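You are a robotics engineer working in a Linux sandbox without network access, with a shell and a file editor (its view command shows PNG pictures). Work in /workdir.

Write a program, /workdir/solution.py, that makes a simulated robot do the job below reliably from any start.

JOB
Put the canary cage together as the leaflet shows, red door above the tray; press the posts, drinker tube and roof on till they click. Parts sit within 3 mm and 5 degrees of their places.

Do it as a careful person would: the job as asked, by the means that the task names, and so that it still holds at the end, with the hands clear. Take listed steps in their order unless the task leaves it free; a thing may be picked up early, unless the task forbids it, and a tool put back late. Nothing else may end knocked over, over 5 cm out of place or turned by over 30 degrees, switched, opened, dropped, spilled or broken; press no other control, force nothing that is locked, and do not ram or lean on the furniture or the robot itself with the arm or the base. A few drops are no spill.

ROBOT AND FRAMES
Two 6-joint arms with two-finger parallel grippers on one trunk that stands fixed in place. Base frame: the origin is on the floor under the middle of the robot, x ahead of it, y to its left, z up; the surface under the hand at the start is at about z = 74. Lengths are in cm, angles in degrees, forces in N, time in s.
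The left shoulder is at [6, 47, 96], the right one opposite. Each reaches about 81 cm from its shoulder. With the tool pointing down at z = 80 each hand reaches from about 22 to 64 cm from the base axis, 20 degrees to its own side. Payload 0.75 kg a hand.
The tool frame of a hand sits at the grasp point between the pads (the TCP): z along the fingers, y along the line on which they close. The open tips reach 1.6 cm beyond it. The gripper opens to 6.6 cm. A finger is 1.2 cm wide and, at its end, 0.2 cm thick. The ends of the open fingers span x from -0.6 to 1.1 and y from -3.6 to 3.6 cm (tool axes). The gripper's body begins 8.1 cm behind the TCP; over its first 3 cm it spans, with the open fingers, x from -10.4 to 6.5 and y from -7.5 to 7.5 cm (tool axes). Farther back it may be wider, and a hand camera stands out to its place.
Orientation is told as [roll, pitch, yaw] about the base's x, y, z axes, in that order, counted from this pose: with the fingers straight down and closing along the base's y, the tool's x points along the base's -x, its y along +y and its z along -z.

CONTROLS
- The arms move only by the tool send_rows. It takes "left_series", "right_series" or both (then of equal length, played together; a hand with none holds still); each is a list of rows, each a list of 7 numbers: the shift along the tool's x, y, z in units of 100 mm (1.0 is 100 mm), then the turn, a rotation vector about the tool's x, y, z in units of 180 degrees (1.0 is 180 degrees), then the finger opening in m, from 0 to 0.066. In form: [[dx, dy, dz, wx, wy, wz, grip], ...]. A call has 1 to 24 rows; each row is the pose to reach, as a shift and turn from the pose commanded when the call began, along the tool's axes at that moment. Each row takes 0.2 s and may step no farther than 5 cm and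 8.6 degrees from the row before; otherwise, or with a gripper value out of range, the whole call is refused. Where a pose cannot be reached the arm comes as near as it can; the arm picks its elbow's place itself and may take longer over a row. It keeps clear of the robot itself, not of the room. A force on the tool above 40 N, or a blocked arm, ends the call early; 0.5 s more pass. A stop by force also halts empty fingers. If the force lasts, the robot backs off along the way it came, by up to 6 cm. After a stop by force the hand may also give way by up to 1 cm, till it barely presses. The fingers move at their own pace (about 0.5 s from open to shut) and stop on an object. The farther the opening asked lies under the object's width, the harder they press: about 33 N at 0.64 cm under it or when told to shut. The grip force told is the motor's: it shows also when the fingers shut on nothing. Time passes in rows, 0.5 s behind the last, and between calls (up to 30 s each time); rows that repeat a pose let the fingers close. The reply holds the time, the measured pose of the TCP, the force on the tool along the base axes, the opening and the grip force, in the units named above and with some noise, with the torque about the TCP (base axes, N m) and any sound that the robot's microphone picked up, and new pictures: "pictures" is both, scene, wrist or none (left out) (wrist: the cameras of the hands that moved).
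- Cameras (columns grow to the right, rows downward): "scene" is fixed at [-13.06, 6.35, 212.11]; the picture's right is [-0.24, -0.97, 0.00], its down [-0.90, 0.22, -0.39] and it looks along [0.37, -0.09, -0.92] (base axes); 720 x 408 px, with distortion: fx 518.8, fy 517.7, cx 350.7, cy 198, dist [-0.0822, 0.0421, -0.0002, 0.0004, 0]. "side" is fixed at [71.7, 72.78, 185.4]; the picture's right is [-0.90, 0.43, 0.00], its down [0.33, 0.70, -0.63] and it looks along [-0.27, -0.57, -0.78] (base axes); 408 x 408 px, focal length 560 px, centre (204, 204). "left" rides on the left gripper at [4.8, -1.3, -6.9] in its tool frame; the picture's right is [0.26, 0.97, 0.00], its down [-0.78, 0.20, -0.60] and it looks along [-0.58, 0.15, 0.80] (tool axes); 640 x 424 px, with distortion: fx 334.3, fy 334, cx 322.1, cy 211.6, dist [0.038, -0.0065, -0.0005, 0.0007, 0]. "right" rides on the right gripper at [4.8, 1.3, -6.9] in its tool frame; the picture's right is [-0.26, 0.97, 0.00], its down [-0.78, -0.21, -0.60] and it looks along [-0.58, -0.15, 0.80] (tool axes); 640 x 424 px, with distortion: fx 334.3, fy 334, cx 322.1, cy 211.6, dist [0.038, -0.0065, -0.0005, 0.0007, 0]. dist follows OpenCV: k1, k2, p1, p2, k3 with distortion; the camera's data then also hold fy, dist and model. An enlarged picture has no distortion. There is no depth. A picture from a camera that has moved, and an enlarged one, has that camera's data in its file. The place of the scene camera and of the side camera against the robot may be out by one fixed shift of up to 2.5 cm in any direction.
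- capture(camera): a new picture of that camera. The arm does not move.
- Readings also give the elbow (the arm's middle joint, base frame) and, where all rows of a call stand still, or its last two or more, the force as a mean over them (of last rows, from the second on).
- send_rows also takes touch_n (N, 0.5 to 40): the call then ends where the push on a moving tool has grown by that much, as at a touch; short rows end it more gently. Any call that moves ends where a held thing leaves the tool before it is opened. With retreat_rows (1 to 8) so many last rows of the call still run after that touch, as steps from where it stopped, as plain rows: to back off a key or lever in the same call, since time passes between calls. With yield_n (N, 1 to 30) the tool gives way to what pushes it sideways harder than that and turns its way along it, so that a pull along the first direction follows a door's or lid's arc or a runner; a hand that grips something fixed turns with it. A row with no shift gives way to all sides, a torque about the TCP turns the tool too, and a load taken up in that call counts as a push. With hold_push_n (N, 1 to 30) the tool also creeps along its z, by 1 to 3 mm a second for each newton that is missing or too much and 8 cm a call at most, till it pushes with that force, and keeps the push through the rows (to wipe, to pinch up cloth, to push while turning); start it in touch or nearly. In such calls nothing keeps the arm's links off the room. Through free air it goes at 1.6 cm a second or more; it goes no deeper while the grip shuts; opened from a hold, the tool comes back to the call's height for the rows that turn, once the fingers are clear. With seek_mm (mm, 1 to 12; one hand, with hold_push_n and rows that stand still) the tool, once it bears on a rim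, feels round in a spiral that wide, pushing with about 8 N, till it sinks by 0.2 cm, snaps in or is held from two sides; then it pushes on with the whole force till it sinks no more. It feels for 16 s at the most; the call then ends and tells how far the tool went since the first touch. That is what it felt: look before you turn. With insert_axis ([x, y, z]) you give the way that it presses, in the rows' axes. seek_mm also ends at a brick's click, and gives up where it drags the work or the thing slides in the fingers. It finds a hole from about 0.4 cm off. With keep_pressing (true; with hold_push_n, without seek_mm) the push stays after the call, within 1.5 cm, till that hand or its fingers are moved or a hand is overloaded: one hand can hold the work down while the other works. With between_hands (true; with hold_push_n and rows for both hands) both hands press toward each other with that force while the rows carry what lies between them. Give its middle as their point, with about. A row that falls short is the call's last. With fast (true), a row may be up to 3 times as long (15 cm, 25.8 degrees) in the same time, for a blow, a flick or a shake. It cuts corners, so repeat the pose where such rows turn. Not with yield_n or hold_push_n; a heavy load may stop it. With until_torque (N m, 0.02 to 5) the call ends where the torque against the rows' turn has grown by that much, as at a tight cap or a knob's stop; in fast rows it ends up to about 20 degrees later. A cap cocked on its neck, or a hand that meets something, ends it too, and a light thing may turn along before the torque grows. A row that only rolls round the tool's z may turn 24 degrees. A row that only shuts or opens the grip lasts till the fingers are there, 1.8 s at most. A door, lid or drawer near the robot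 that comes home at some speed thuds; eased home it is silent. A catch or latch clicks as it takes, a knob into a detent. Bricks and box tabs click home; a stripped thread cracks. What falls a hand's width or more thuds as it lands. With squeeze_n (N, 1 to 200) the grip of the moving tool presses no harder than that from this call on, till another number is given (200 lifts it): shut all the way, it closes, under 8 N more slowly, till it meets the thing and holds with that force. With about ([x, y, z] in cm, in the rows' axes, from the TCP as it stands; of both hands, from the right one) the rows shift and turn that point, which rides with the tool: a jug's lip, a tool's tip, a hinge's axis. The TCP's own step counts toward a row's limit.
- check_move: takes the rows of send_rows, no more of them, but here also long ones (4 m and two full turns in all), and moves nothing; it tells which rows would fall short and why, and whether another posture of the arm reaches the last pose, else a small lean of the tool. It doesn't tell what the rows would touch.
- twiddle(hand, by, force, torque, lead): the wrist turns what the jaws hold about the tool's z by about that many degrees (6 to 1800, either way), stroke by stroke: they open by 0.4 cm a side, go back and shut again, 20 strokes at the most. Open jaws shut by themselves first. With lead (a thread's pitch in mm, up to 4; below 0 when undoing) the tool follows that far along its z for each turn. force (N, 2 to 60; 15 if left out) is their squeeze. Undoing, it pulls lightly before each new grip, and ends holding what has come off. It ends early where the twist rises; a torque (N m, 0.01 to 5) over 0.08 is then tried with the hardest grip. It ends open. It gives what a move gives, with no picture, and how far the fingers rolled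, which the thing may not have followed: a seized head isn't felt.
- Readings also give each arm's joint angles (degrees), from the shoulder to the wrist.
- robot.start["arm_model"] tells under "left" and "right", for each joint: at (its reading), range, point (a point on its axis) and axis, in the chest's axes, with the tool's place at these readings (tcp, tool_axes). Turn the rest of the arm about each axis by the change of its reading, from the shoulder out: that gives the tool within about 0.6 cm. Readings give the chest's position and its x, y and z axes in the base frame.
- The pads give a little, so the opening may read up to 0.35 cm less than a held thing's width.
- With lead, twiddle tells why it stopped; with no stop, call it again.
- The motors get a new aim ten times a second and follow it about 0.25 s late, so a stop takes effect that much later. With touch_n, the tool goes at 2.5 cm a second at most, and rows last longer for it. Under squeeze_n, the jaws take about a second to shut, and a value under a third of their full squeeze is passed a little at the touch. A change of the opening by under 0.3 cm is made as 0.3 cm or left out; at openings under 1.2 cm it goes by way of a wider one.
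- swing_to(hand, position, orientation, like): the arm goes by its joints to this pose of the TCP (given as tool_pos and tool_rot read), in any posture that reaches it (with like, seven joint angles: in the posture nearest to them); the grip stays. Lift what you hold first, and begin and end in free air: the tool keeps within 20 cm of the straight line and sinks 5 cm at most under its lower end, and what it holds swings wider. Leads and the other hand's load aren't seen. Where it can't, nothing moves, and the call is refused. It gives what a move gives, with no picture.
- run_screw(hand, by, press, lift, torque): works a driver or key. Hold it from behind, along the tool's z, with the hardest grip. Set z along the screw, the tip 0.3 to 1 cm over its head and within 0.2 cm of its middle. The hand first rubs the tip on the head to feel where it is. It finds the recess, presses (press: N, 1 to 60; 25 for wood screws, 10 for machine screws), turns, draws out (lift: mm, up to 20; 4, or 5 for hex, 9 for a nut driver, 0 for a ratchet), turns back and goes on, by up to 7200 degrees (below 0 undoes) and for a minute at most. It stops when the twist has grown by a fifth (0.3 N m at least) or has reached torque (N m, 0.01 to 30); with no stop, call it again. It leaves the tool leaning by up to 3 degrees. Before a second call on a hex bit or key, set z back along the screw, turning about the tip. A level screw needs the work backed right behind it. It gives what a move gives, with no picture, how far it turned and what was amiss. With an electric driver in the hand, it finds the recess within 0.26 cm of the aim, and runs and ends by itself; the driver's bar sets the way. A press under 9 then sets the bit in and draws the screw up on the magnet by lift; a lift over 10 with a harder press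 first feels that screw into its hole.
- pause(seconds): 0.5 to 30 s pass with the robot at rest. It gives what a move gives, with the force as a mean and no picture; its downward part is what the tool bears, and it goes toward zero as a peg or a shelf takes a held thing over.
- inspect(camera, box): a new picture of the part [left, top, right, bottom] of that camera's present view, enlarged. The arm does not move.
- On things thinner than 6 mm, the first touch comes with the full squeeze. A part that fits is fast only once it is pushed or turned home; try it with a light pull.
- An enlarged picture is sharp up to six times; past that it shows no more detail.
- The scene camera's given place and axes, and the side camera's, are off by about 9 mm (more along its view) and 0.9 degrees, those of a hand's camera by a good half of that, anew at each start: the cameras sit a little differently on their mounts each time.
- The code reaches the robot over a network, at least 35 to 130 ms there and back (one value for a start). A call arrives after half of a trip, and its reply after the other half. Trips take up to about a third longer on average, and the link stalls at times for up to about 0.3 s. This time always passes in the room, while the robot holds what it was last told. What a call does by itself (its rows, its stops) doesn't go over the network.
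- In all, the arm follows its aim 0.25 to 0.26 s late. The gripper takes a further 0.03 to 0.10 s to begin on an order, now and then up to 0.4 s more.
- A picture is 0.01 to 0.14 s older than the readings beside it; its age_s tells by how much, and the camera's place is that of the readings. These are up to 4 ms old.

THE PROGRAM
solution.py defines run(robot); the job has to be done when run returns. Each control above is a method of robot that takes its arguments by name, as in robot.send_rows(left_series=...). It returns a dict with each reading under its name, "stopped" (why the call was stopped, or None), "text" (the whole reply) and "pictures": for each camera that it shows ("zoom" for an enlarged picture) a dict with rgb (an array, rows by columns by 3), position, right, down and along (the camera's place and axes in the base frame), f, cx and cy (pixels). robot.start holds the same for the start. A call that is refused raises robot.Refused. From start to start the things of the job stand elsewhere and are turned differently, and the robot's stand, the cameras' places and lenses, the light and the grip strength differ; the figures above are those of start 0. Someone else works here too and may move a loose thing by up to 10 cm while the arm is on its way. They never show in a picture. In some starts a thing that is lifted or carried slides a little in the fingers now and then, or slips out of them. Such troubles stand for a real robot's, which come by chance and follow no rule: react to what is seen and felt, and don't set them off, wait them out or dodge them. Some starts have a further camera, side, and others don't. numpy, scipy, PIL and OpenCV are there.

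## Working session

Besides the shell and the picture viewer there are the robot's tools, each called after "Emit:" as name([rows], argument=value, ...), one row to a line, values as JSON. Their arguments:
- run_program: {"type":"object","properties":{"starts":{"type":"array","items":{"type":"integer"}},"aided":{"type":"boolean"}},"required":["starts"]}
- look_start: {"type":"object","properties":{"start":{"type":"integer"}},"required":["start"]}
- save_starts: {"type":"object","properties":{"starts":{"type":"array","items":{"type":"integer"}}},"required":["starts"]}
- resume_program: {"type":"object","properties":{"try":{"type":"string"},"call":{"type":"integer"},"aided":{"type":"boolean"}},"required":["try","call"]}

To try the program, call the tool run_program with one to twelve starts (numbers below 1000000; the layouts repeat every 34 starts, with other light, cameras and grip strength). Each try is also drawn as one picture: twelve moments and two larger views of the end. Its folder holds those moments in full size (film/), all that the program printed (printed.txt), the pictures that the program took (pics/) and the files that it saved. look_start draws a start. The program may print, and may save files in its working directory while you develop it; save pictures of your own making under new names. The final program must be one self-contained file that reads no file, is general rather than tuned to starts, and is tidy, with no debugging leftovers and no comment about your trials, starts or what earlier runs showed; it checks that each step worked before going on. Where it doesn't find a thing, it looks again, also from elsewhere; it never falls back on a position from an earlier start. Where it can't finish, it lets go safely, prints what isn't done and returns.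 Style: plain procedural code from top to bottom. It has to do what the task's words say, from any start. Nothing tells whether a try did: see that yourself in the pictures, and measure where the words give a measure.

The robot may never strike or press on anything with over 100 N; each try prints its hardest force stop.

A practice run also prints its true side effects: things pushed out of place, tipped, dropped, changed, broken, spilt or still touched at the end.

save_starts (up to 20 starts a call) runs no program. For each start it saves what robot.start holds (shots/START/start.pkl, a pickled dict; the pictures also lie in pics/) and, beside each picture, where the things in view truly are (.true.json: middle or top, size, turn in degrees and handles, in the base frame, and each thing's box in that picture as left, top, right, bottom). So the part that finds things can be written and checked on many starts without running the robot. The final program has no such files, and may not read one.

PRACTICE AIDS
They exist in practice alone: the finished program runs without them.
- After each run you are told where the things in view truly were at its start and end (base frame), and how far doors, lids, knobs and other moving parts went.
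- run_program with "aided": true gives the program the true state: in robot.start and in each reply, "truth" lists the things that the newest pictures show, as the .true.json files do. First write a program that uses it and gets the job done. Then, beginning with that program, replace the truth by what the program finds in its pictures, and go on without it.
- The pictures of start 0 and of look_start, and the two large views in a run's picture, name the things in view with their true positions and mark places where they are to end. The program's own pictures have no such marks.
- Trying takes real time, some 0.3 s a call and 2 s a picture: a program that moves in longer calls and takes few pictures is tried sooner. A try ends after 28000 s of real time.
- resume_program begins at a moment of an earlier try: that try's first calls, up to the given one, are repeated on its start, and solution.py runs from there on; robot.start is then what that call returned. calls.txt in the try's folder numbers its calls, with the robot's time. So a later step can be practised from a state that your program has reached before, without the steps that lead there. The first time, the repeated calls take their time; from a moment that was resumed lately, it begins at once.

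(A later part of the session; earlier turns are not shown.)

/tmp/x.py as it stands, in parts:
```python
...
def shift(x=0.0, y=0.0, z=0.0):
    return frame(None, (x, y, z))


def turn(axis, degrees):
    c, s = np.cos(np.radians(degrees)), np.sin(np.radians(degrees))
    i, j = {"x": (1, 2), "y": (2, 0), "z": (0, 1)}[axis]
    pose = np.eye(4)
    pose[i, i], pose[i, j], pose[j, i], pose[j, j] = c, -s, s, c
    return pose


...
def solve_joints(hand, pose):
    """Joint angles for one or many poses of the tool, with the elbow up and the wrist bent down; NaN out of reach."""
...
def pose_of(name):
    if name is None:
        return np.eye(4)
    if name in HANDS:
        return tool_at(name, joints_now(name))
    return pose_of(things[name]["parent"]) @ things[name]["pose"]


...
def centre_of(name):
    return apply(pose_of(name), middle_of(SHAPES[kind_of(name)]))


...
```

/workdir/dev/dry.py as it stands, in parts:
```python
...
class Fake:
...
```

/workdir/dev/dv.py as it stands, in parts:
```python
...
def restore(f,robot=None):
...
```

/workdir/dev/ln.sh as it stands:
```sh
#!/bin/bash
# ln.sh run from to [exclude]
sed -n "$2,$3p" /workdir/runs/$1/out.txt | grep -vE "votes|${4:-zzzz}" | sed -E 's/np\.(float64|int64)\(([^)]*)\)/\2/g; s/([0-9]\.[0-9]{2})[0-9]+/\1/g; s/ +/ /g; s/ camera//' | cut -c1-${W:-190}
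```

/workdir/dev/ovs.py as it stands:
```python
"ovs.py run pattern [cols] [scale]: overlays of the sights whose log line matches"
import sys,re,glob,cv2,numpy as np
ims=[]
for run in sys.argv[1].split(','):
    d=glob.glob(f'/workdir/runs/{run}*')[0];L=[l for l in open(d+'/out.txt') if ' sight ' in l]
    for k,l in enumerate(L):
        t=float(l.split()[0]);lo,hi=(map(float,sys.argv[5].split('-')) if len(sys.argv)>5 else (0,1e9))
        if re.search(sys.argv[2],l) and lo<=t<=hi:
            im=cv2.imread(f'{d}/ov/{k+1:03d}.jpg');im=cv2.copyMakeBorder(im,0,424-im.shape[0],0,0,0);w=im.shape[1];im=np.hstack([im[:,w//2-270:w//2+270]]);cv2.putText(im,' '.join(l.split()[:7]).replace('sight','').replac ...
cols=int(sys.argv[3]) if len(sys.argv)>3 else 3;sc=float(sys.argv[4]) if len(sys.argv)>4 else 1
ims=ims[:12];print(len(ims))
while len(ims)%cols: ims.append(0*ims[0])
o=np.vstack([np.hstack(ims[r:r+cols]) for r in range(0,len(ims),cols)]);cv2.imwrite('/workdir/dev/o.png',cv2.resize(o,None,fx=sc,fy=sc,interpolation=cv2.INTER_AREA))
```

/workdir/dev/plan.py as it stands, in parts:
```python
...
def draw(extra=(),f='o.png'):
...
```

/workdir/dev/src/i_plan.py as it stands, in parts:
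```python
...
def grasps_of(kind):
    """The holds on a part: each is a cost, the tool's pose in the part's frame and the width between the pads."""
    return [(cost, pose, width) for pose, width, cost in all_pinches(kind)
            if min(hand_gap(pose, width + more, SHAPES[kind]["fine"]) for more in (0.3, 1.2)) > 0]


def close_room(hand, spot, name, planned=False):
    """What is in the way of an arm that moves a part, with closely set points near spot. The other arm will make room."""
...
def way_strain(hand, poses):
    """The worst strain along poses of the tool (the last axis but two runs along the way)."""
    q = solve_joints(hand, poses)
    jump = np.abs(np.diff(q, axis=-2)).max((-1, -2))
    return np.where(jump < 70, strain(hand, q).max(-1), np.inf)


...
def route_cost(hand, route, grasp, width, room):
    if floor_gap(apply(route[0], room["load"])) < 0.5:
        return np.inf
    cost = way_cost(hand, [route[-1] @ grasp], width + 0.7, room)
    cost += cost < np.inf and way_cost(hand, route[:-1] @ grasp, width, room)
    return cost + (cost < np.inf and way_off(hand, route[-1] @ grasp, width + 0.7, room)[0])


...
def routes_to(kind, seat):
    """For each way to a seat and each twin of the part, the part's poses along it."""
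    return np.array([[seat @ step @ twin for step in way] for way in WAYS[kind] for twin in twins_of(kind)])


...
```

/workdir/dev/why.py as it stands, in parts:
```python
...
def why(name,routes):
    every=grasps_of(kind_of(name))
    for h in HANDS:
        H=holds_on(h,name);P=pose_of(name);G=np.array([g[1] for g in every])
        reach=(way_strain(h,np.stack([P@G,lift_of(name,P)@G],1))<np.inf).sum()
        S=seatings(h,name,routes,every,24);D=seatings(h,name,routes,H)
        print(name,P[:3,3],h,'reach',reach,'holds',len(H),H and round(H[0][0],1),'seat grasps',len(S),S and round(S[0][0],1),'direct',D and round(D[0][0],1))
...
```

```bash
cd /workdir/dev; cat dv.py; head -5 /workdir/runs/031_start27/calls.txt | cut -c1-250; tail -12 /workdir/runs/031_start27/printed.txt | cut -c1-300
```

```text
"""dev helpers on top of the source parts"""
import sys,glob,pickle,json,time,os
sys.path.insert(0,'/workdir/dev')
import numpy as np
DEV=dict(n=0,truth=None,show=True,shots=[])
def log(*a): print(('%6.1f'%DEV.get('t',0)),*a)
def show(pic,name,shape,pose,others,share):
    if not DEV['show']: return
    DEV['n']+=1;os.makedirs('ov',exist_ok=True)
    im=overlay(pic,[(shape,pose)],others);cv2.putText(im,'%s %.2f t%.0f'%(name,share,DEV.get('t',0)),(3,im.shape[0]-6),0,.5,(0,0,255),1)
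    cv2.imwrite('ov/%03d.jpg'%DEV['n'],im)
for _f in sorted(glob.glob('/workdir/dev/src/[a-z]_*.py')):
    exec(compile(open(_f).read(),_f,'exec'),globals())
np.set_printoptions(precision=2,suppress=True,linewidth=170)
_note=note
def note(reply):
    DEV['t']=reply.get('t',DEV.get('t',0))
    if reply.get('truth'): DEV['truth']=reply['truth']
    DEV['reply']=reply
    return _note(reply)
def overlay(pic,bodies,others=(),sc=1.0,crop=None,gain=1):
    im=np.clip(pic['rgb'][:,:,::-1]*gain,0,255).astype('u1').copy()
    if sc!=1: im=cv2.resize(im,None,fx=sc,fy=sc,interpolation=cv2.INTER_CUBIC)
    for k,(shape,pose) in enumerate(bodies):
        m=edge_marks(pic,shape,pose,list(others)+[b for j,b in enumerate(bodies) if j!=k],most=1500)
        if not len(m['own']): continue
        px=(project(pic,apply(pose,m['point']))+.5)*sc
        for (u,v),s,c in zip(px,m['same'],m['own']):
            cv2.circle(im,(int(u),int(v)),0 if sc<1.5 else 1,(255,0,255) if s.all() else (0,255,255) if c not in(YELLOW,WHITE,WOOD) else (255,0,0),-1)
    if crop is not None: im=im[int(crop[1]*sc):int(crop[3]*sc),int(crop[0]*sc):int(crop[2]*sc)]
    return im
def sheet(ims,cols,name='/workdir/dev/o.png',labels=None):
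    H=max(i.shape[0] for i in ims);W=max(i.shape[1] for i in ims)
    ims=[cv2.copyMakeBorder(i,0,H-i.shape[0],0,W-i.shape[1],0) for i in ims]
    for k,i in enumerate(ims): cv2.putText(i,str(labels[k] if labels else k),(3,14),0,0.5,(0,0,255),1)
    while len(ims)%cols: ims.append(np.zeros_like(ims[0]))
    cv2.imwrite(name,np.vstack([np.hstack(ims[r:r+cols]) for r in range(0,len(ims),cols)]))
def truth_pose(t,z=None):
    return shift(t['centre'][0],t['centre'][1],t['foot_top_z'][0] if z is None else z)@turn('z',t['yaw'])
def record(camera,focus,radius,tag):
    "a picture kept with the camera's believed pose"
    pic=take_picture(camera,focus,radius);shot=next(iter(DEV['reply']['pictures'].values()))
    DEV['shots'].append(dict(tag=tag,shot=shot,eye=pose_of(camera+' camera'),truth=DEV['truth'],tools={h:pose_of(h) for h in HANDS},widths={h:arms[h]['width'] for h in HANDS}))
    return pic
def fit_dims(build,dims,free,views,pose,spans=(6,4,3,3),cov=None,sig=0.3,eye=(0.06,0.15)):
    """views: [pic, pose of the thing's parent in the camera, extra dims]; fits dims and one pose, and a small error for each view"""
    dims=dict(dims);d0=dict(dims);prior=pose.copy();cov=spread(.5,3) if cov is None else cov;n=len(free)
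    loc=[np.eye(4) for v in views]
    for span in spans:
        cache={}
        def get(extra):
            k=tuple(sorted(extra.items()))
            if k not in cache:
                sh=build({**dims,**extra});D=[]
                for f in free:
                    a=build({**dims,**extra,f:dims[f]+0.002})
                    key=lambda s:np.c_[s['point'],s['na']*3,s['nb']*3]
                    key2=lambda s:np.c_[s['point'],s['nb']*3,s['na']*3]
                    tr=cKDTree(np.vstack([key(a),key2(a)]));dd,ii=tr.query(key(sh));ii%=len(a['point'])
                    d=(a['point'][ii]-sh['point']);d-=sh['along']*np.sum(d*sh['along'],1)[:,None];d[norm(d,axis=1)>0.02]=0
                    D.append(d/0.002)
                cache[k]=sh,D
            return cache[k]
        N=n+6+6*len(views);rows=[];shares=[]
        for i,(pic,par,ex) in enumerate(views):
            sh,D=get(ex);P=par@pose@loc[i]
            m=edge_marks(pic,sh,P,ex.get('others',()) if 0 else pic.get('others',()),most=1000)
            if len(m['own'])<10: shares.append(0);continue
            px,J=slopes(pic,P,m);where,suit=edge_finds(pic,m,px,span)
            A=np.zeros((len(J),N));A[:,n:n+6]=J;A[:,n+6+6*i:n+12+6*i]=J
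            for k,d in enumerate(D): A[:,k]=np.sum(J[:,:3]*d[m['index']],1)
            rows.append((A,where,suit,mark_weights(pic,P,m)*8));shares.append((suit*np.exp(-.5*(where/1.5)**2)).max(1).mean())
        A,where,suit,w=(np.concatenate(r) for r in zip(*rows))
        from scipy.linalg import block_diag
        W=block_diag(np.eye(n)/sig**2,inv(cov),*[inv(spread(*eye))]*len(views))
        off=np.r_[[dims[k]-d0[k] for k in free],untwist(inv(prior)@pose),np.concatenate([untwist(l) for l in loc])];x=np.zeros(N)
        for width in np.geomspace(span/2,max(1,span/4),6):
            miss=where-(A@x)[:,None];vote=suit*np.exp(-.5*(miss/width)**2);vote/=vote.sum(1,keepdims=True)+.15
            H=(A.T*w*vote.sum(1))@A+W;x+=np.linalg.solve(H,A.T@(w*(vote*miss).sum(1))-W@(off+x))
        for k,s in zip(free,x): dims[k]+=s
        pose=pose@twist(x[n:n+6]);loc=[l@twist(x[n+6+6*i:n+12+6*i]) for i,l in enumerate(loc)]
    print(' '.join(f'{k}={dims[k]:.3f}({s:.3f})' for k,s in zip(free,np.sqrt(np.diag(inv(H))))),'shares',np.round(shares,2))
    return dims,pose,[v[1]@pose@l for v,l in zip(views,loc)]
NAMES={'cage base':'base','dirt tray':'tray','floor grille':'grille','seed feeder':'feeder','drinker foot':'foot','corner post':'post'}
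def errors(truth,only=None):
    "belief against truth: bbox centres and yaw"
    out=[]
    for t in truth:
        k=NAMES.get(t['name'],t['name']);c=[n for n in things if kind_of(n)==k]
        if only and k not in only: continue
        if not c: out.append(k+' MISSING');continue
        e={n:apply(pose_of(n),(0,0,2.3) if n=='base' else middle_of(SHAPES[kind_of(n)]))-t['centre'] for n in c};n=min(e,key=lambda n:norm(e[n]))
        out.append('%s %.1f,%.1f,%.1f/%.0f'%(n[:4],*e[n],wrap(yaw_of(pose_of(n))-t['yaw'],{'post':90,'grille':180,'cuttlebone':180,'perch':180,'end panel':180}.get(k,360))))
    return ' '.join(out)
def dump(f='state.pkl'):
    th={n:{**t,'shape':bool(t['shape'])} for n,t in things.items()}
    pickle.dump(dict(things=th,arms=arms,state={k:v for k,v in vars(state).items() if k!='robot'},truth=DEV['truth']),open(f,'wb'))
def restore(f,robot=None):
    D=pickle.load(open(f,'rb'));things.clear();arms.clear();arms.update(D['arms']);vars(state).update(D['state']);state.robot=robot;DEV['truth']=D['truth']
    SHAPES['base']=base_shape()
    if 'faint' not in D['state']:
        state.faint,state.rack_home=set(),None
        if hasattr(state,'done'): state.done+=(state.done>10)-(state.done in (2,3))
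    for t in D['things'].values(): t['votes']=float(np.ptp(t['votes'])) if np.ndim(t['votes']) else t['votes']
    if 'seated' not in D['state']:
        state.seated={n:t['pose'] for n,t in D['things'].items() if t['parent']=='base'}
        for n,p in state.seated.items():
            k=kind_of(n)
            if k=='post' or 'panel' in k: state.seated[n]=min([s@w for s in SEATS[k] for w in twins_of(k)],key=lambda q:sum(gap(p,q)));D['things'][n]['shape']=False
    for n,p in state.seated.items():
        if kind_of(n)=='post' or 'panel' in n: SHAPES['base']=combine(SHAPES['base'],SHAPES[kind_of(n)],p)
    things.update({n:{**t,'shape':SHAPES[kind_of(n)] if t['shape'] else None} for n,t in D['things'].items()})
_take_picture=take_picture
def take_picture(camera,focus=None,radius=None):
    pic=_take_picture(camera,focus,radius)
    if DEV['show']:
        os.makedirs('st',exist_ok=True);shot=dict(next(iter(DEV['reply']['pictures'].values())))
        shot['rgb']=cv2.imencode('.jpg',shot['rgb'],[cv2.IMWRITE_JPEG_QUALITY,97,cv2.IMWRITE_JPEG_SAMPLING_FACTOR,cv2.IMWRITE_JPEG_SAMPLING_FACTOR_444])[1]
        state.shot=shot,camera;dump('st/%07.1f.pkl'%DEV['t']);del state.shot
    return pic
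def replay(run,t):
    "state and picture nearest to time t"
    F=glob.glob(f'/workdir/runs/{run}*/st/*.pkl');restore(min(F,key=lambda f:abs(float(os.path.basename(f)[:-4])-t)))
    shot,camera=state.shot;DEV['show']=False
    return {**prepare({**shot,'rgb':cv2.imdecode(shot['rgb'],1)}),'camera':camera+' camera'}
def checkpoint(tag):
    os.makedirs('cp',exist_ok=True);r={'t':DEV['t']};state.key=np.r_[r['t'],np.degrees(0),arms['left']['read'],arms['right']['read']]
    dump('cp/%07.1f_%s.pkl'%(r['t'],tag.replace(' ','')));log('== checkpoint',tag,'cpu %.0f'%time.process_time())
def resume(robot):
    t=robot.start['t'];F=[f for f in glob.glob('/workdir/runs/*/cp/*.pkl') if abs(float(os.path.basename(f).split('_')[0])-t)<1.5]
    def d(f):
        k=pickle.load(open(f,'rb'))['state']['key'];return abs(k[0]-t)+sum(np.abs(k[2+6*i:8+6*i]-solve_joints(h,read_tool(robot.start,h))).max() for i,h in enumerate(HANDS))
    f=min(F,key=d);restore(f,robot);log('resumed',f,d(f));note(robot.start)
def dev_run(robot,until=99):
    import traceback
    sys.stdout=open('out.txt','w',buffering=1)
    if robot.start['t']>0.01: resume(robot)
    else: begin(robot);state.done=0
    try:
        while state.done<min(until,len(STEPS)):
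            log('STEP',state.done,STEPS[state.done]);do_step(STEPS[state.done]);state.done+=1;checkpoint('s%d'%state.done)
            if DEV['truth']: log('errors',errors(DEV['truth']))
    except Exception:
        traceback.print_exc(file=sys.stdout);dump('fail.pkl')
def true_error(name):
    "belief minus truth of a part's middle against the base, in the base's axes"
    tr=DEV['reply'].get('truth') or DEV['truth'] or []
    b=[t for t in tr if t['name']=='cage base'];c=[t for t in tr if NAMES.get(t['name'],t['name']).replace('drinker ','').replace('cage ','')==kind_of(name)]
    if not b or not c: return ''
    B=pose_of('base');mine=centre_of(name)-apply(B,(0,0,2.3));t=min(c,key=lambda t:norm(mine-np.subtract(t['centre'],b[0]['centre'])));e=mine-np.subtract(t['centre'],b[0]['centre'])
    return 'ERR '+str(e@B[:3,:3])+' tilt %d'%t['tilt']
1 0.8 s swing_to
2 4.4 s send_rows
3 5.2 s swing_to
4 7.8 s send_rows
5 10.8 s send_rows
done 9 cpu 379 rss ['345520']
```

```bash
cd /workdir/dev; for r in 027_start0 027_start15 027_start18 027_start25; do for n in $(grep -n "slipped" /workdir/runs/$r/out.txt | cut -d: -f1 | head -3); do echo "## $r"; W=140 ./ln.sh $r $((n-7)) $((n)) "settle|sight|wider"; done; done;  grep -h "trying again" /workdir/runs/031_start{18,7,9,13,12}/out.txt
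```

```text
## 027_start0
 305.8 grip left tray width 0.18 of 0.30 off [0.11 0.08 0.05 0.08 0.16 0.22]
 307.1 plan tray {'cost': 0.0, 'hand': 'left', 'hold': 0.0, 'route': 0}
 307.1 == checkpoint held tray cpu 131
 314.6 left stopped: ['chest axes: [[1.0, 0.0, 0.0], [0.0, 1.0, 0.0], [0.0, 0.0, 1.0]]', 'stopped in row 1 (left hand): the held thing left 
 316.2 == checkpoint trouble cpu 132
tray: the tray has slipped out of the fingers; trying again
## 027_start15
 533.1 measure clip panel doubt 0.11 {'clip panel': [True]}
 536.8 grip left clip panel width 0.97 of 0.85 off [-0.05 -0.07 -0.12 0.24 -0.15 0.04]
 540.5 left stopped: ['chest axes: [[1.0, 0.0, 0.0], [0.0, 1.0, 0.0], [0.0, 0.0, 1.0]]', 'stopped in row 14 (left hand): the held thing left
 542.1 == checkpoint trouble cpu 185
clip panel: the clip panel has slipped out of the fingers; trying again
## 027_start18
 213.5 measure tray doubt 0.15 {'tray': []}
 216.8 grip left tray width 0.59 of 0.60 off [ 0.05 0.05 0. 0.04 -0.09 -0.11]
 218.8 left stopped: ['chest axes: [[1.0, 0.0, 0.0], [0.0, 1.0, 0.0], [0.0, 0.0, 1.0]]', 'stopped in row 3 (left hand): the held thing left 
 220.3 == checkpoint trouble cpu 100
tray: the tray has slipped out of the fingers; trying again
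## 027_start18
 338.0 grip left base width 2.15 of 2.20 off [ 0.01 -0.07 0.04 -0.16 -0.04 -0.11]
 339.1 plan base {'cost': 0.0, 'hand': 'left', 'hold': 0.0, 'route': 0}
 342.9 left stopped: ['chest axes: [[1.0, 0.0, 0.0], [0.0, 1.0, 0.0], [0.0, 0.0, 1.0]]', 'stopped in row 9 (left hand): the held thing left 
 344.5 == checkpoint trouble cpu 137
cage site: the base has slipped out of the fingers; trying again
## 027_start25
 608.1 measure clip panel doubt 0.11 {'clip panel': [True]}
 611.6 grip left clip panel width 1.12 of 0.85 off [ 0.1 0.06 0.05 0.07 0. -0.31]
 615.2 left stopped: ['chest axes: [[1.0, 0.0, 0.0], [0.0, 1.0, 0.0], [0.0, 0.0, 1.0]]', 'stopped in row 13 (left hand): the held thing left
 616.8 == checkpoint trouble cpu 185
clip panel: the clip panel has slipped out of the fingers; trying again
clip panel: the clip panel does not slide down; trying again
```

```bash
cd /workdir/dev; grep -nE "trying again|== checkpoint s1[5-9]|held cut" /workdir/runs/031_start30/out.txt | cut -c1-110; n=$(grep -n "STEP 16" /workdir/runs/031_start30/out.txt | head -1 | cut -d: -f1); ./ln.sh 031_start30 $n $((n+75)) "settle|wider|scene.*(roof|feeder|foot|tube|base)|File|^   +[a-z~]" | head -60
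```

```text
597: 867.1 == checkpoint s15 cpu 277
637: 903.6 == checkpoint s16 cpu 291
648:cuttlebone: the arms can't bring the cuttlebone to its place; trying again
660:cuttlebone: the arms can't bring the cuttlebone to its place; trying again
671:cuttlebone: the arms can't bring the cuttlebone to its place; trying again
682:cuttlebone: the arms can't bring the cuttlebone to its place; trying again
 903.6 STEP 16 cuttlebone
 903.6 plan cuttlebone {'cost': inf}
 903.6 == checkpoint trouble cpu 292
cuttlebone: the arms can't bring the cuttlebone to its place; trying again
 917.7 sight scene cuttlebone: share 0.99 d2 0.0 [ 0. -0.05 0.01 0. -0. 0. ]
 917.7 plan cuttlebone {'cost': inf}
 917.7 == checkpoint trouble cpu 294
cuttlebone: the arms can't bring the cuttlebone to its place; trying again
 917.7 sight scene cuttlebone: share 0.99 d2 0.0 [-0. -0.05 0.01 0. -0. 0. ]
 917.7 plan cuttlebone {'cost': inf}
 917.7 == checkpoint trouble cpu 296
cuttlebone: the arms can't bring the cuttlebone to its place; trying again
 917.7 sight scene cuttlebone: share 0.99 d2 0.0 [-0. -0.06 0.01 0. -0. 0. ]
 917.7 plan cuttlebone {'cost': inf}
 917.7 == checkpoint trouble cpu 297
cuttlebone: the arms can't bring the cuttlebone to its place; trying again
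 917.7 sight scene cuttlebone: share 0.99 d2 0.0 [-0. -0.05 0.01 0. -0. 0. ]
 917.7 plan cuttlebone {'cost': inf}
 917.7 == checkpoint trouble cpu 298
Traceback (most recent call last):
dv.OutOfReach: the arms can't bring the cuttlebone to its place
```

```bash
cd /workdir/dev; grep -nE "cuttlebone" /workdir/runs/031_start30/out.txt | grep -vE "votes" | sed -E 's/np\.(float64|int64)\(([^)]*)\)/\2/g; s/([0-9]\.[0-9]{2})[0-9]+/\1/g; s/ +/ /g' | cut -c1-170 | head -24; cat plan.py | head -30; cat why.py
```

```text
28: 13.4 spot scene cuttlebone [0.75]
29: 13.4 sight scene camera cuttlebone: share 0.73 d2 5.8 [ 0.03 0.11 1.01 0.52 -0.17 1.76]
47: 75.8 sight scene camera cuttlebone: share 0.86 d2 0.4 [ 0.02 0.01 0.11 0.08 -0.01 -0.05]
90: 119.1 sight scene camera cuttlebone: share 0.86 d2 0.3 [ 0.02 0.01 0.1 0.07 -0.01 -0.06]
98: 119.1 plan cuttlebone {'cost': 2.93, 'hand': 'right', 'hold': 0.2, 'stop': array([ 24. , -24. , 77.5]), 'new hold': 0.2}
99: 153.8 sight right camera cuttlebone: share 0.71 d2 3.4 [ 0.03 -0.24 0.39 -0.48 0.38 0.23]
100: 155.2 sight right camera cuttlebone: share 0.73 d2 1.0 [-0.03 -0.04 -0.01 0.09 -0.03 0.42]
101: 155.2 measure cuttlebone doubt 0.19 {'cuttlebone': [True]}
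104: 159.0 grip right cuttlebone width 3.07 of 3.10 off [-0.03 0. 0.07 0.24 -0.14 -0.16]
105: 160.3 sight right camera cuttlebone: share 0.83 d2 0.6 [-0.04 -0.05 0.01 1.01 -0.19 0.57]
106: 160.3 plan cuttlebone {'cost': 2.68, 'hand': 'right', 'hold': 0.0, 'stop': array([ 24. , -24. , 77.5]), 'new hold': 0.2}
107: 172.5 wider cuttlebone: share 0.23 -> 0.24 d2 1
108: 172.5 sight right camera cuttlebone: share 0.23 d2 0.6 [ 0.23 -0.21 0.01 -0.14 -0.15 0.15]
181: 282.9 wider cuttlebone: share 0.32 -> 0.34 d2 10
182: 282.9 sight scene camera cuttlebone: share 0.32 d2 9.7 [ 0.6 -1.14 0.03 0.04 0.02 0.89]
241: 395.9 wider cuttlebone: share 0.00 -> 0.19 d2 0
242: 395.9 sight scene camera cuttlebone: share 0.00 d2 0.0 [ 0. 0. -0. -0. 0. -0.02]
248: 395.9 wider cuttlebone: share 0.01 -> 0.13 d2 0
249: 395.9 sight scene camera cuttlebone: share 0.01 d2 0.5 [-0.07 0.03 0.03 -0.03 -0.01 -0.23]
250: 406.6 spot scene cuttlebone [0.97]
251: 406.6 sight scene camera cuttlebone: share 0.97 d2 0.0 [ 0. 0.06 -0. 0. 0.02 -0. ]
317: 504.4 sight scene camera cuttlebone: share 0.99 d2 0.0 [ 0. -0.05 0.01 0. -0. 0. ]
351: 552.6 sight scene camera cuttlebone: share 0.98 d2 0.0 [-0.01 -0.08 0.01 0. 0.01 0. ]
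385: 591.5 sight scene camera cuttlebone: share 0.99 d2 0.0 [-0. -0.11 0.01 0. -0.01 0. ]
from dry import *
def draw(extra=(),f='o.png'):
    S=8;im=np.full((80*S,130*S,3),255,'u1');P=lambda p:(int((65-p[1])*S),int((80-p[0])*S))
    for p in PLAN[::3,::3].reshape(-1,3)[(state.table[::3,::3]>0).ravel()]: cv2.circle(im,P(p),0,(200,220,240))
    cv2.line(im,P((DECK_EDGE,65)),P((DECK_EDGE,-65)),(0,0,0))
    for n,t in things.items():
        if t['shape']:
            for p in apply(pose_of(n),t['shape']['fine']): cv2.circle(im,P(p),0,(90,90,90))
            if t['parent'] is None: cv2.putText(im,n,P(centre_of(n)),0,.45,(0,0,255))
    for p in state.clutter: cv2.circle(im,P(p),1,(0,150,0))
    for e in extra:
        for p in e: cv2.circle(im,P(p),1,(255,0,0))
    for x in range(10,80,10): cv2.putText(im,str(x),P((x,64)),0,.4,(0,0,0))
    for y in range(-60,61,10): cv2.putText(im,str(y),P((2,y)),0,.4,(0,0,0))
    cv2.imwrite(f,im)
"why.py state kind: what the planner has for a kind"
from dry import *
def why(name,routes):
    every=grasps_of(kind_of(name))
    for h in HANDS:
        H=holds_on(h,name);P=pose_of(name);G=np.array([g[1] for g in every])
        reach=(way_strain(h,np.stack([P@G,lift_of(name,P)@G],1))<np.inf).sum()
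        S=seatings(h,name,routes,every,24);D=seatings(h,name,routes,H)
        print(name,P[:3,3],h,'reach',reach,'holds',len(H),H and round(H[0][0],1),'seat grasps',len(S),S and round(S[0][0],1),'direct',D and round(D[0][0],1))
if __name__=='__main__':
    restore(sys.argv[1]);state.robot=Fake();kind=sys.argv[2]
    taken=[things[n]['pose'][:3,3] for n in things if kind_of(n)==kind and things[n]['parent']=='base']
    for seat in SEATS[kind]:
        if any(norm(seat[:3,3]-p)<3 for p in taken): continue
        print('seat',(pose_of('base')@seat)[:3,3])
        for n in things:
            if kind_of(n)==kind and things[n]['parent']!='base': why(n,pose_of('base')@routes_to(kind,seat))
```

```bash
cd /workdir/dev; cat src/k_sites.py
```

```text
# ---------------------------------------------------------------- where the cage is built

SMALL = ("cuttlebone", "foot", "tube", "feeder 1", "feeder 2")
FLOOR_PLAN = surface_points([box((-11.4, 11.4), (-7.4, 7.4), (0, 1), GREEN)], 1.5)
ROOM_FOR = {"grille": FLOOR_PLAN, "tray": np.vstack([FLOOR_PLAN, surface_points([box((-9, 9), (-24.5, -7.4), (0, 1), GREEN)], 1.5)])}


def plan_of(name):
    """A thing, with all that is on it, as seen from above."""
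    return cKDTree(np.vstack([apply(pose_of(kin), things[kin]["shape"]["cloud"]) for kin in family_of(name) if things[kin]["shape"]])[:, :2])


def on_table(points):
    return state.table[tuple(cells_of(points).T)].min() > 0.5


def movable():
    """The small parts on the table that a hand can get at."""
    return [name for name in loose(SMALL) if any(holds_on(hand, name) for hand in HANDS)]


def site_for_cage():
    """The pose, door towards the robot, at which both arms reach best and least has to be moved out of the way."""
    options, small = [], movable()
    clouds = {name: plan_of(name) for name in loose(things) if name not in ("base", "grille", "tray")}
    for x, y, yaw in itertools.product(range(32, 43, 2), range(-6, 7, 2), (-100, -90, -80)):
        pose = shift(x, y, TABLE) @ turn("z", yaw)
        floor = apply(pose, FLOOR_PLAN)
        cost = ((x - 35) / 3.5) ** 2 + ((y + 1) / 4) ** 2 + ((yaw + 90) / 15) ** 2 + 100 * (not on_table(floor))
        for name, cloud in clouds.items():
            near = cloud.query(floor[:, :2])[0].min()
            if name in small:
                cost += (2.5 if name == "cuttlebone" else 0.7) * (near < 7)
            else:
                cost += 3 * max((3 if name == "post rack" else 2.5) - near, 0) ** 2
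        options.append((cost, len(options), pose))
    return min(options)[2]


def pushes(base, spots):
    """Ways for shut fingers to push along the base's y axis, with their leading corner passing through some spots."""
    tools = [turn("z", aside) @ turn("x", tilt) @ DOWN @ turn("z", spin) @ shift(-0.14, 0, -1.6)
             for aside in (-30, 0, 30) for tilt in (0, 20, 30, 40, 60) for spin in (0, 90, 180, 270)]
    tips = [point for point in hand_shape(0.0)["corners"] if point[2] > 1]
    return np.array([[base @ shift(*spot) @ shift(y=-apply(tool, tips)[:, 1].max()) @ tool for spot in spots] for tool in tools])


def tray_pushes(base, out):
    return pushes(base, [(0, -11 - out, 4.5), (0, -11 - out, 0.9), (0, -9.1, 0.9)])


def best_push(name, ways):
    """The cost, the hand and the way of the best push on a part."""
    best = np.inf, None, None
    for hand in HANDS:
        costs, room = way_strain(hand, ways), {**close_room(hand, ways[0, 1, :3, 3], name), "tight": 0}
        for k in np.argsort(costs):
            if costs[k] < best[0] and (cost := costs[k] + way_cost(hand, ways[k], 0.0, room)) < best[0]:
                best = cost, hand, ways[k]
    return best


def seating_cost(name, holds):
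    """What it costs at the least to bring a part to its seat with one of the holds that each hand has on it."""
    routes = pose_of("base") @ routes_to(name, SEATS[name][0])
    return min([np.inf] + [found[0] for hand in HANDS for found in seatings(hand, name, routes, holds[hand])])


def cost_at(pose, name, holds):
    """What it would cost to put the grille or the tray in, with the base at a pose."""
    things["base"]["pose"] = pose
    cost = best_push(name, tray_pushes(pose, 8.2))[0] if name == "tray" else 0
    direct = seating_cost(name, holds) if cost < np.inf else 0
    return cost + (direct if direct < 7 else min(direct, 7 + seating_cost(name, dict.fromkeys(HANDS, grasps_of(name)))))


def site_for(name):
    """The pose of the base at which the grille or the tray goes in with least ado, if possible with room to spare."""
    now, small, holds = pose_of("base"), movable(), {hand: holds_on(hand, name) for hand in HANDS}
    options = []
    for pose in [now] + [shift(x, y, TABLE) @ turn("z", yaw) for x, y, yaw in
                         itertools.product(range(30, 49, 3), range(-18, 13, 3), range(120, 271, 15))]:
        cost = 0 if pose is now else 2 + gap(now, pose)[0] / 20 + gap(now, pose)[1] / 200 + abs(wrap(yaw_of(pose) + 90)) / 200
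        if name == "tray":
            cost += min(way_strain(hand, tray_pushes(pose, 8.2)).min() for hand in HANDS)
        if (name != "tray" or on_table(apply(pose, [(0, -13, 0)]))) and (pose is now or on_table(apply(pose, FLOOR_PLAN))):
            options.append((cost, len(options), pose))
    clouds = {other: plan_of(other) for other in loose(things) if other != "base"}
    best, kept = (np.inf, None), {other: thing.copy() for other, thing in things.items()}
    for cost, _, pose in sorted(options):
        if cost > best[0] - 0.5:
            break
        floor, near = ({other: cloud.query(apply(pose, points)[:, :2])[0].min() for other, cloud in clouds.items()}
                       for points in (FLOOR_PLAN, ROOM_FOR[name]))
        if pose is not now and floor.get(name, 9) < 1.5 or any(near[other] < 1.5 for other in clouds if other not in (name, *small)):
            continue
        for other in small:
            if near[other] < 3:
                cost += 2.5 if other == "cuttlebone" else 0.5
                forget(other)
        more = cost_at(pose, name, holds)
        if cost + more < best[0] and pose is not now:
            more = min(cost_at(shift(-1) @ pose, name, holds), more + 6)
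        best = min(best, (cost + more, pose), key=lambda option: option[0])
        for other, thing in kept.items():
            things[other].update(thing)
    log("site cost", name, best[0])
    if best[1] is None:
        raise Trouble(f"there is no room to put the {name} in")
    return best[1]


def make_room(points, wide):
    """Sets aside the small parts that stand near some points."""
    for name in movable():
        if plan_of(name).query(points[:, :2])[0].min() < wide:
            fetch(name, None)


def move_base(site, within):
    if np.greater(gap(site, pose_of("base")), (within, 4 * within)).any():
        hand, _ = fetch("base", routes_to("base", site), None)
        put_down(hand, "base", site)


# ---------------------------------------------------------------- bringing the panels within reach

def rack_along(pivot, angle):
    """The poses through which the panel rack goes as it swings about a point on its long axis."""
    steps = np.linspace(0, angle, int(abs(angle) / 4) + 2)
    return np.array([pose_of("panel rack") @ shift(pivot) @ turn("z", step) @ shift(-pivot) for step in steps])


def rack_handle(pivot, angle):
    """The best hold by which to swing the rack: (cost, hand, the end panel farther from the pivot, grasp, width)."""
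    name = "end panel 1" if pivot > 0 else "end panel 2"
    way = rack_along(pivot, angle) @ things[name]["pose"]
    options = [(cost + way_strain(hand, way @ grasp), hand, name, grasp, width) for hand in HANDS
               if things[name]["parent"] == "panel rack" for cost, grasp, width in holds_on(hand, name)]
    return min(options, key=lambda option: option[0], default=(np.inf,))


def swing_rack(pivot, angle):
    """Drags the rack round by an end panel, which stays in its slot."""
    rack, floor = things["panel rack"], np.vstack([apply(pose, SHAPES["panel rack"]["cloud"]) for pose in rack_along(pivot, angle)])
    state.keep_free = np.vstack([state.keep_free, floor])
    make_room(floor, 1.5)
    for _ in range(4):
        cost, *handle = rack_handle(pivot, angle)
        if cost < np.inf and take_hold(*handle):
            break
    else:
        raise Trouble("the panel rack can't be moved")
    hand, name = handle[:2]
    way, tool = rack_along(pivot, angle), inv(pose_of("panel rack")) @ pose_of(hand)
    put_thing(name, "panel rack", tool @ things[name]["pose"], spread((0.8, 0.05, 0.04), (2, 0.2, 0.3)))
    arms[hand]["holds"] = None
    follow(hand, list(np.linspace(*solve_joints(hand, way[:2] @ tool), 3)[1:]) + list(solve_joints(hand, way[2:] @ tool)), False)
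    rack["pose"] = way[-1]
    loosen("panel rack", (0.8, 0.6, 0), (0, 0, 4))
    let_go(hand, name)
    measure(["panel rack", *left_in("panel rack")], "base", [centre_of(name), centre_of("panel rack")], 17, 0.25, [hand])


def bring_rack_near(name):
    """Swings the rack, no farther than it takes, if a panel in it is out of easy reach."""
    rack = things["panel rack"]
    others = [plan_of(other) for other in loose(things) if other != "panel rack" and other not in SMALL]
    now, best = rack["pose"], (np.inf, 0, 0)
    for pivot, angle in [(0, 0)] + [(s * pivot, s * angle) for angle in range(8, 45, 6) for pivot in (10, 7, 14) for s in (1, -1)]:
        cost = (1.5 + abs(angle) / 12 + abs(abs(pivot) - 10) / 6) * bool(angle)
        if cost < best[0]:
            rack["pose"] = goal = rack_along(pivot, angle)[-1]
            cost += seating_cost(name, {hand: holds_on(hand, name) for hand in HANDS})
            rack["pose"] = now
            if angle and cost < best[0]:
                near = min(cloud.query(apply(goal, SHAPES["panel rack"]["cloud"])[:, :2])[0].min() for cloud in others)
                cost += 3 * max(2 - near, 0) + 0.3 * rack_handle(pivot, angle)[0]
            best = min(best, (cost, pivot, angle))
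    log("rack", best)
    if best[2]:
        state.rack_home = state.rack_home or (now, best[1])
        swing_rack(*best[1:])


def put_rack_back():
    """Swings the rack back to about where it stood."""
    for part in (0.9, 0.65, 0.45) if state.rack_home else ():
        home, pivot = state.rack_home
        angle = part * wrap(yaw_of(home) - yaw_of(pose_of("panel rack")))
        log("rack back", gap(home, pose_of("panel rack")))
        if np.greater(gap(home, pose_of("panel rack")), (3.2, 20)).any() and rack_handle(pivot, angle)[0] < 3:
            swing_rack(pivot, angle)
```

```bash
cd /workdir/dev; python ovs.py 031_start30 "cuttlebone" 3 0.7 155-410; ls /workdir/runs/031_start30/cp | head -12; grep -E "== checkpoint|plan |grip " /workdir/runs/031_start30/out.txt | sed -n 5,32p | sed -E 's/np\.(float64|int64)\(([^)]*)\)/\2/g; s/([0-9]\.[0-9]{2})[0-9]+/\1/g; s/ +/ /g' | cut -c1-150
```

```text
7
00075.8_s1.pkl
00097.5_heldgrille.pkl
00119.1_s2.pkl
00246.6_heldtray.pkl
00269.6_s3.pkl
00282.9_s4.pkl
00395.9_s5.pkl
00430.0_heldpost1.pkl
00458.2_s6.pkl
00472.3_heldpost2.pkl
00504.4_s7.pkl
00525.4_heldpost3.pkl
 97.5 == checkpoint held grille cpu 44
 119.1 == checkpoint s2 cpu 51
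 119.1 plan cuttlebone {'cost': 2.93, 'hand': 'right', 'hold': 0.2, 'stop': array([ 24. , -24. , 77.5]), 'new hold': 0.2}
 159.0 grip right cuttlebone width 3.07 of 3.10 off [-0.03 0. 0.07 0.24 -0.14 -0.16]
 160.3 plan cuttlebone {'cost': 2.68, 'hand': 'right', 'hold': 0.0, 'stop': array([ 24. , -24. , 77.5]), 'new hold': 0.2}
 172.5 plan tube {'cost': 5.63, 'hand': 'left', 'hold': 0.9, 'stop': array([38.7, 48.5, 75.4]), 'new hold': 0.6}
 185.6 grip left tube width 2.62 of 2.78 off [-0.07 -0.11 -0.02 0.16 -0.17 0.01]
 186.8 plan tube {'cost': 4.77, 'hand': 'left', 'hold': 0.0, 'stop': array([38.7, 48.5, 75.4]), 'new hold': 0.6}
 207.3 plan base {'cost': 0.35, 'hand': 'left', 'hold': 0.3, 'route': 0}
 223.1 grip left base width 2.16 of 2.20 off [ 0.04 -0.02 -0.01 -0.01 0.08 -0.11]
 224.2 plan base {'cost': 0.0, 'hand': 'left', 'hold': 0.0, 'route': 0}
 234.2 plan tray {'cost': 2.66, 'hand': 'left', 'hold': 2.7, 'route': 0}
 245.4 grip left tray width 0.19 of 0.30 off [ 0.02 0.06 0.07 -0.26 -0.14 0.29]
 246.6 plan tray {'cost': 0.0, 'hand': 'left', 'hold': 0.0, 'route': 0}
 246.6 == checkpoint held tray cpu 104
 269.6 == checkpoint s3 cpu 109
 282.9 == checkpoint s4 cpu 115
 282.9 plan base {'cost': 0.35, 'hand': 'left', 'hold': 0.3, 'route': 0}
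 311.9 grip left base width 2.16 of 2.20 off [-0.1 -0.04 0.1 0.05 0.04 -0.03]
 313.0 plan base {'cost': 0.0, 'hand': 'left', 'hold': 0.0, 'route': 0}
 323.1 plan feeder 2 {'cost': 4.43, 'hand': 'right', 'hold': 0.5, 'stop': array([34. , 2.4, 77. ]), 'new hold': 0.4}
 333.3 grip right feeder 2 width 4.27 of 4.40 off [ 0.06 -0.07 0.01 -0.18 -0.14 0.09]
 334.5 plan feeder 2 {'cost': 3.90, 'hand': 'right', 'hold': 0.0, 'stop': array([34. , 2.4, 77. ]), 'new hold': 0.4}
 351.2 plan feeder 2 {'cost': 0.38, 'hand': 'left', 'hold': 0.4, 'route': 1}
 367.9 grip left feeder 2 width 4.27 of 4.40 off [ 0.07 -0.12 -0. 0.02 0.05 -0.04]
 369.0 plan feeder 2 {'cost': 0.07, 'hand': 'left', 'hold': 0.0, 'route': 1}
 395.9 == checkpoint s5 cpu 148
 406.6 plan post 1 {'cost': 0.48, 'hand': 'right', 'hold': 0.5, 'route': 1}
```

View /workdir/dev/o.png

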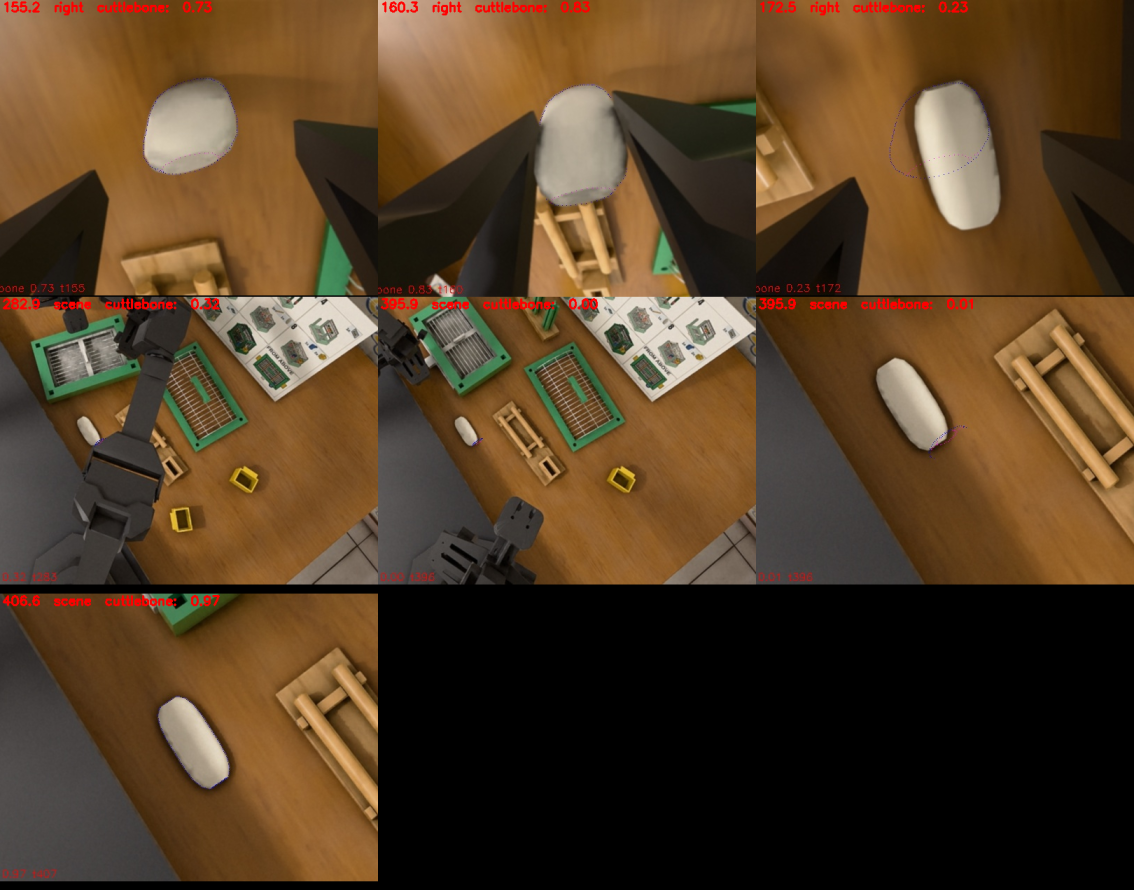

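```bash
cd /workdir/dev; ./ln.sh 031_start3 36 100 "settle|wider|scene.*(roof|feeder|foot|tube|base|cuttle)|File|^   +[a-z~]" | head -30; python - <<'E'
from plan import *
restore('/workdir/runs/031_start3/fail.pkl');state.robot=Fake();draw(f='o1.png')
restore('/workdir/runs/031_start8/fail.pkl');state.robot=Fake();draw(f='o2.png')
a=cv2.imread('o1.png');b=cv2.imread('o2.png');cv2.imwrite('o.png',cv2.resize(np.vstack([a,b]),None,fx=.75,fy=.75,interpolation=cv2.INTER_AREA))
E
grep -nE "plan feeder|trying" /workdir/runs/031_start8/out.txt | sed -E 's/np\.(float64|int64)\(([^)]*)\)/\2/g; s/([0-9]\.[0-9]{2})[0-9]+/\1/g; s/ +/ /g' | cut -c1-150 | head -14
```

```text
 64.1 sight right base: share 0.74 d2 1.8 [ 1.66 1.63 -0.49 1.46 0.05 3.27]
 69.2 sight right base: share 0.73 d2 1.9 [-1.47 -1.06 -0.26 -0.54 0.34 -0.82]
 71.3 sight right base: share 0.87 d2 1.7 [-0.26 -0.06 0. -0.01 0.06 0.1 ]
 75.0 == checkpoint s1 cpu 40
 75.0 errors base -0.4,0.0,-0.0/-1 tray -0.2,0.2,0.0/-1 gril -0.5,0.2,0.0/-0 door -0.1,0.1,0.0/-0 clip -0.1,0.0,0.0/-0 end -0.1,0.1,0.0/-0 end -0.2,0.1,0.0/-0 perc -0.6,0.1,-0.0/-1 perc -0.6
 75.0 STEP 1 grille
 75.0 sight scene grille: share 0.86 d2 0.6 [ 0.01 0.02 0.11 -0. 0.02 0.01]
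 75.0 sight scene tray: share 0.70 d2 0.4 [ 0. 0.01 -0.05 -0.08 0.03 0.01]
 75.0 site cost grille 0.55
 75.0 site grille [40.42 -7.06 73.97] 82.13 moved (0.0, 0.0) cage site [34. -2. 74.]
 75.0 plan grille {'cost': 0.55, 'hand': 'right', 'hold': 0.6, 'route': 0}
 87.9 sight right grille: share 0.71 d2 0.6 [ 0.02 0.17 0.04 -0.09 -0.22 0.07]
 89.3 sight right grille: share 0.08 d2 0.1 [-0.03 0.01 -0.02 0.02 0.04 -0. ]
 89.3 measure grille doubt 0.21 {'grille': [False]}
 92.9 grip right grille width 0.00 of 0.56 off [ 0.07 -0.04 -0.05 0.01 0.14 -0.05]
 95.6 plan grille {'cost': 0.57, 'hand': 'right', 'hold': 0.6, 'route': 0}
 97.0 sight right grille: share 0.20 d2 21.0 [-2.49 0.75 0.06 16.04 -2.87 -2.35]
 98.6 sight right grille: share 0.42 d2 15.8 [-2.41 1.46 0.87 11.39 7.08 -0.62]
 98.6 sight scene grille: share 0.29 d2 11.2 [ 2.01 1.4 -0.4 -6.03 6.7 -1.62]
 104.8 sight left grille: share 0.47 d2 10.2 [ 1.81 0.84 -1.74 -1.2 -13.28 4.91]
 104.8 measure grille doubt 0.65 {'grille': [False, False, True]}
 104.8 plan grille {'cost': inf}
 104.8 == checkpoint trouble cpu 47
grille: the arms can't bring the grille to its place; trying again
 115.6 sight scene grille: share 0.32 d2 7.5 [ 0.38 0.39 -0.35 -0.3 -0.59 -1.27]
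 115.6 sight scene tray: share 0.74 d2 0.3 [ 0.01 -0.01 0.02 -0.05 0.03 -0.01]
 115.6 site cost grille 7.45
 115.6 site grille [40.37 -7.17 73.97] 82.18 moved (0.0, 0.0) cage site [34. -2. 74.]
 115.6 plan grille {'cost': inf}
 115.6 == checkpoint trouble cpu 59
190: 342.1 plan feeder 2 {'cost': 4.13, 'hand': 'right', 'hold': 0.4, 'stop': array([33.2, -6.5, 76.9]), 'new hold': 0.5}
199: 355.7 plan feeder 2 {'cost': 3.75, 'hand': 'right', 'hold': 0.0, 'stop': array([33.2, -6.5, 76.9]), 'new hold': 0.5}
203: 369.1 plan feeder 2 {'cost': 0.51, 'hand': 'left', 'hold': 0.5, 'route': 0}
214: 388.8 plan feeder 2 {'cost': 0.0, 'hand': 'left', 'hold': 0.0, 'route': 0}
738:1090.3 plan feeder 2 {'cost': 3.49, 'hand': 'left', 'hold': 0.5, 'stop': array([30., 22., 74.]), 'new hold': 0.8}
746:1111.2 plan feeder 2 {'cost': 2.98, 'hand': 'left', 'hold': 0.0, 'stop': array([30., 22., 74.]), 'new hold': 0.8}
748:1124.3 plan feeder 2 {'cost': 0.77, 'hand': 'left', 'hold': 0.8, 'route': 0}
755:1134.1 plan feeder 2 {'cost': 0.0, 'hand': 'left', 'hold': 0.0, 'route': 0}
787:1152.2 plan feeder 1 {'cost': inf}
789:feeder: the arms can't bring the feeder to its place; trying again
796:1168.5 plan feeder 1 {'cost': inf}
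798:feeder: the arms can't bring the feeder to its place; trying again
805:1168.5 plan feeder 1 {'cost': inf}
807:feeder: the arms can't bring the feeder to its place; trying again
```

View /workdir/dev/o.png

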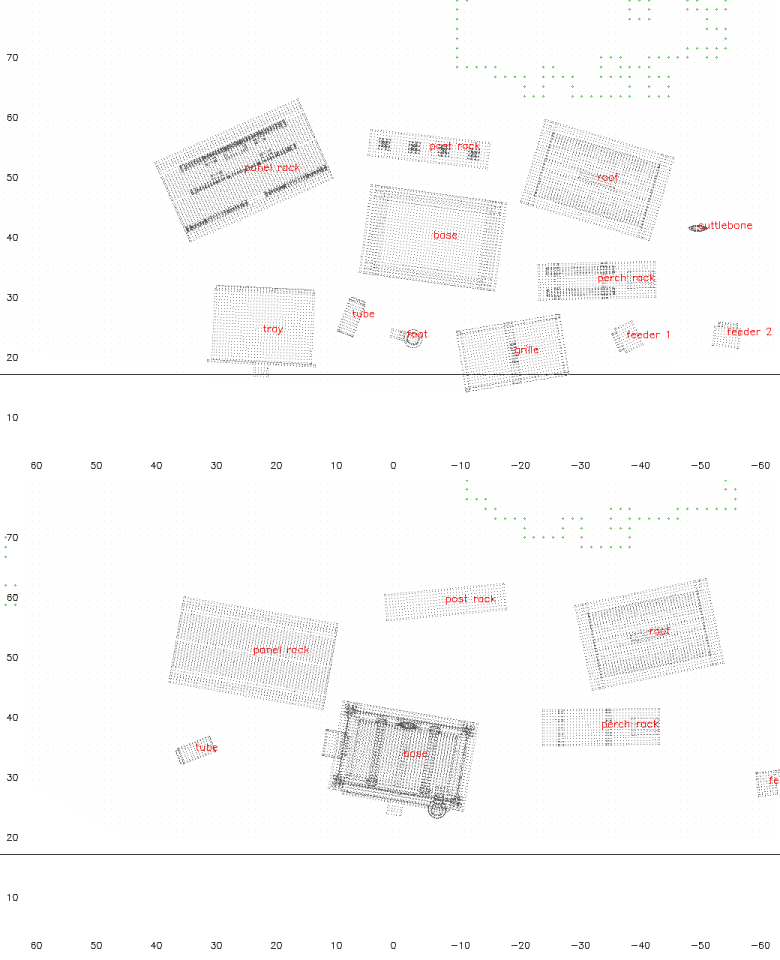

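```bash
cd /workdir/dev; python - <<'E'
from why import *
restore('/workdir/runs/031_start8/fail.pkl');state.robot=Fake()
seat=min(SEATS['feeder'],key=lambda s:(pose_of('base')@s)[1,3]);R=pose_of('base')@routes_to('feeder',seat)
why('feeder 1',R)
print(len(state.clutter), state.clutter[np.argsort(norm(state.clutter-centre_of('feeder 1'),axis=1))[:3]])
every=grasps_of('feeder');h='right'
S=way_strain(h,R[:,None]@np.array([g[1] for g in every])[:,None].transpose(1,0,2,3)[0][:,None]) if 0 else way_strain(h,R[0][None]@np.array([g[1] for g in every])[:,None])
room=close_room(h,R[0,-1,:3,3],'feeder 1',True)
for k in np.argsort(S)[:10]:
    g=every[k];print(round(S[k],1),g[2],(R[0,-1]@g[1])[:3,2],solve_joints(h,R[0,-1]@g[1]),route_cost(h,R[0],*g[1:],room))
restore('/workdir/runs/031_start3/fail.pkl');state.robot=Fake()
t=[t for t in DEV['truth'] if 'grille' in t['name']][0];print(t)
things['grille']['pose']=shift(*t['centre'][:2],74)@turn('z',t['yaw'])
why('grille',pose_of('base')@routes_to('grille',SEATS['grille'][0]))
E
```

```text
feeder 1 [ 27.46 -63.41  76.28] left reach 0 holds 0 [] seat grasps 0 [] direct []
feeder 1 [ 27.46 -63.41  76.28] right reach 52 holds 3 5.7 seat grasps 24 0.9 direct []
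3472 [[ 28.8 -81.6  77. ]
 [ 30.4 -81.6  77. ]
 [ 28.8 -81.6  75. ]]
0.0 4.4 [0.17 0.99 0.  ] [ 28.97  47.79 133.07 128.5   90.55  -0.69] inf
0.0 4.4 [0.17 0.99 0.  ] [ 30.    47.78 132.35 129.53  90.1   -0.12] inf
0.0 4.4 [ 0.16  0.95 -0.26] [ 31.08  36.11 136.09 128.73  70.03   6.27] inf
0.0 4.4 [ 0.16  0.95 -0.26] [ 30.12  35.65 136.95 127.86  70.38   6.02] inf
0.0 4.4 [ 0.14  0.85 -0.5 ] [ 34.18  25.9  135.78 123.31  48.49  17.63] 2.1860162178068157
0.0 4.4 [ 0.14  0.85 -0.5 ] [ 33.4   24.99 136.62 122.41  48.67  17.88] 0.0
0.0 4.4 [ 0.04  0.26 -0.97] [ 47.86  19.79 113.99  14.3   34.31 136.4 ] inf
0.0 4.4 [ 0.04  0.26 -0.97] [ 47.73  18.84 114.09  14.05  35.15 136.61] inf
0.0 4.4 [ 0.  0. -1.] [ 51.92  25.73 101.73  -0.02  52.51 -28.53] inf
0.0 4.4 [ 0.  0. -1.] [ 51.92  25.06 101.49  -0.02  53.43 -28.53] inf
{'name': 'floor grille', 'centre': [20.9, -16.3, 75.1], 'size': [17.8, 10.2, 2.2], 'yaw': -84.0, 'tilt': 0, 'foot_top_z': [74.0, 76.2]}
grille [ 20.9 -16.3  74. ] left reach 0 holds 0 [] seat grasps 6 1.0 direct []
grille [ 20.9 -16.3  74. ] right reach 18 holds 3 0.6 seat grasps 12 0.4 direct 0.6
```

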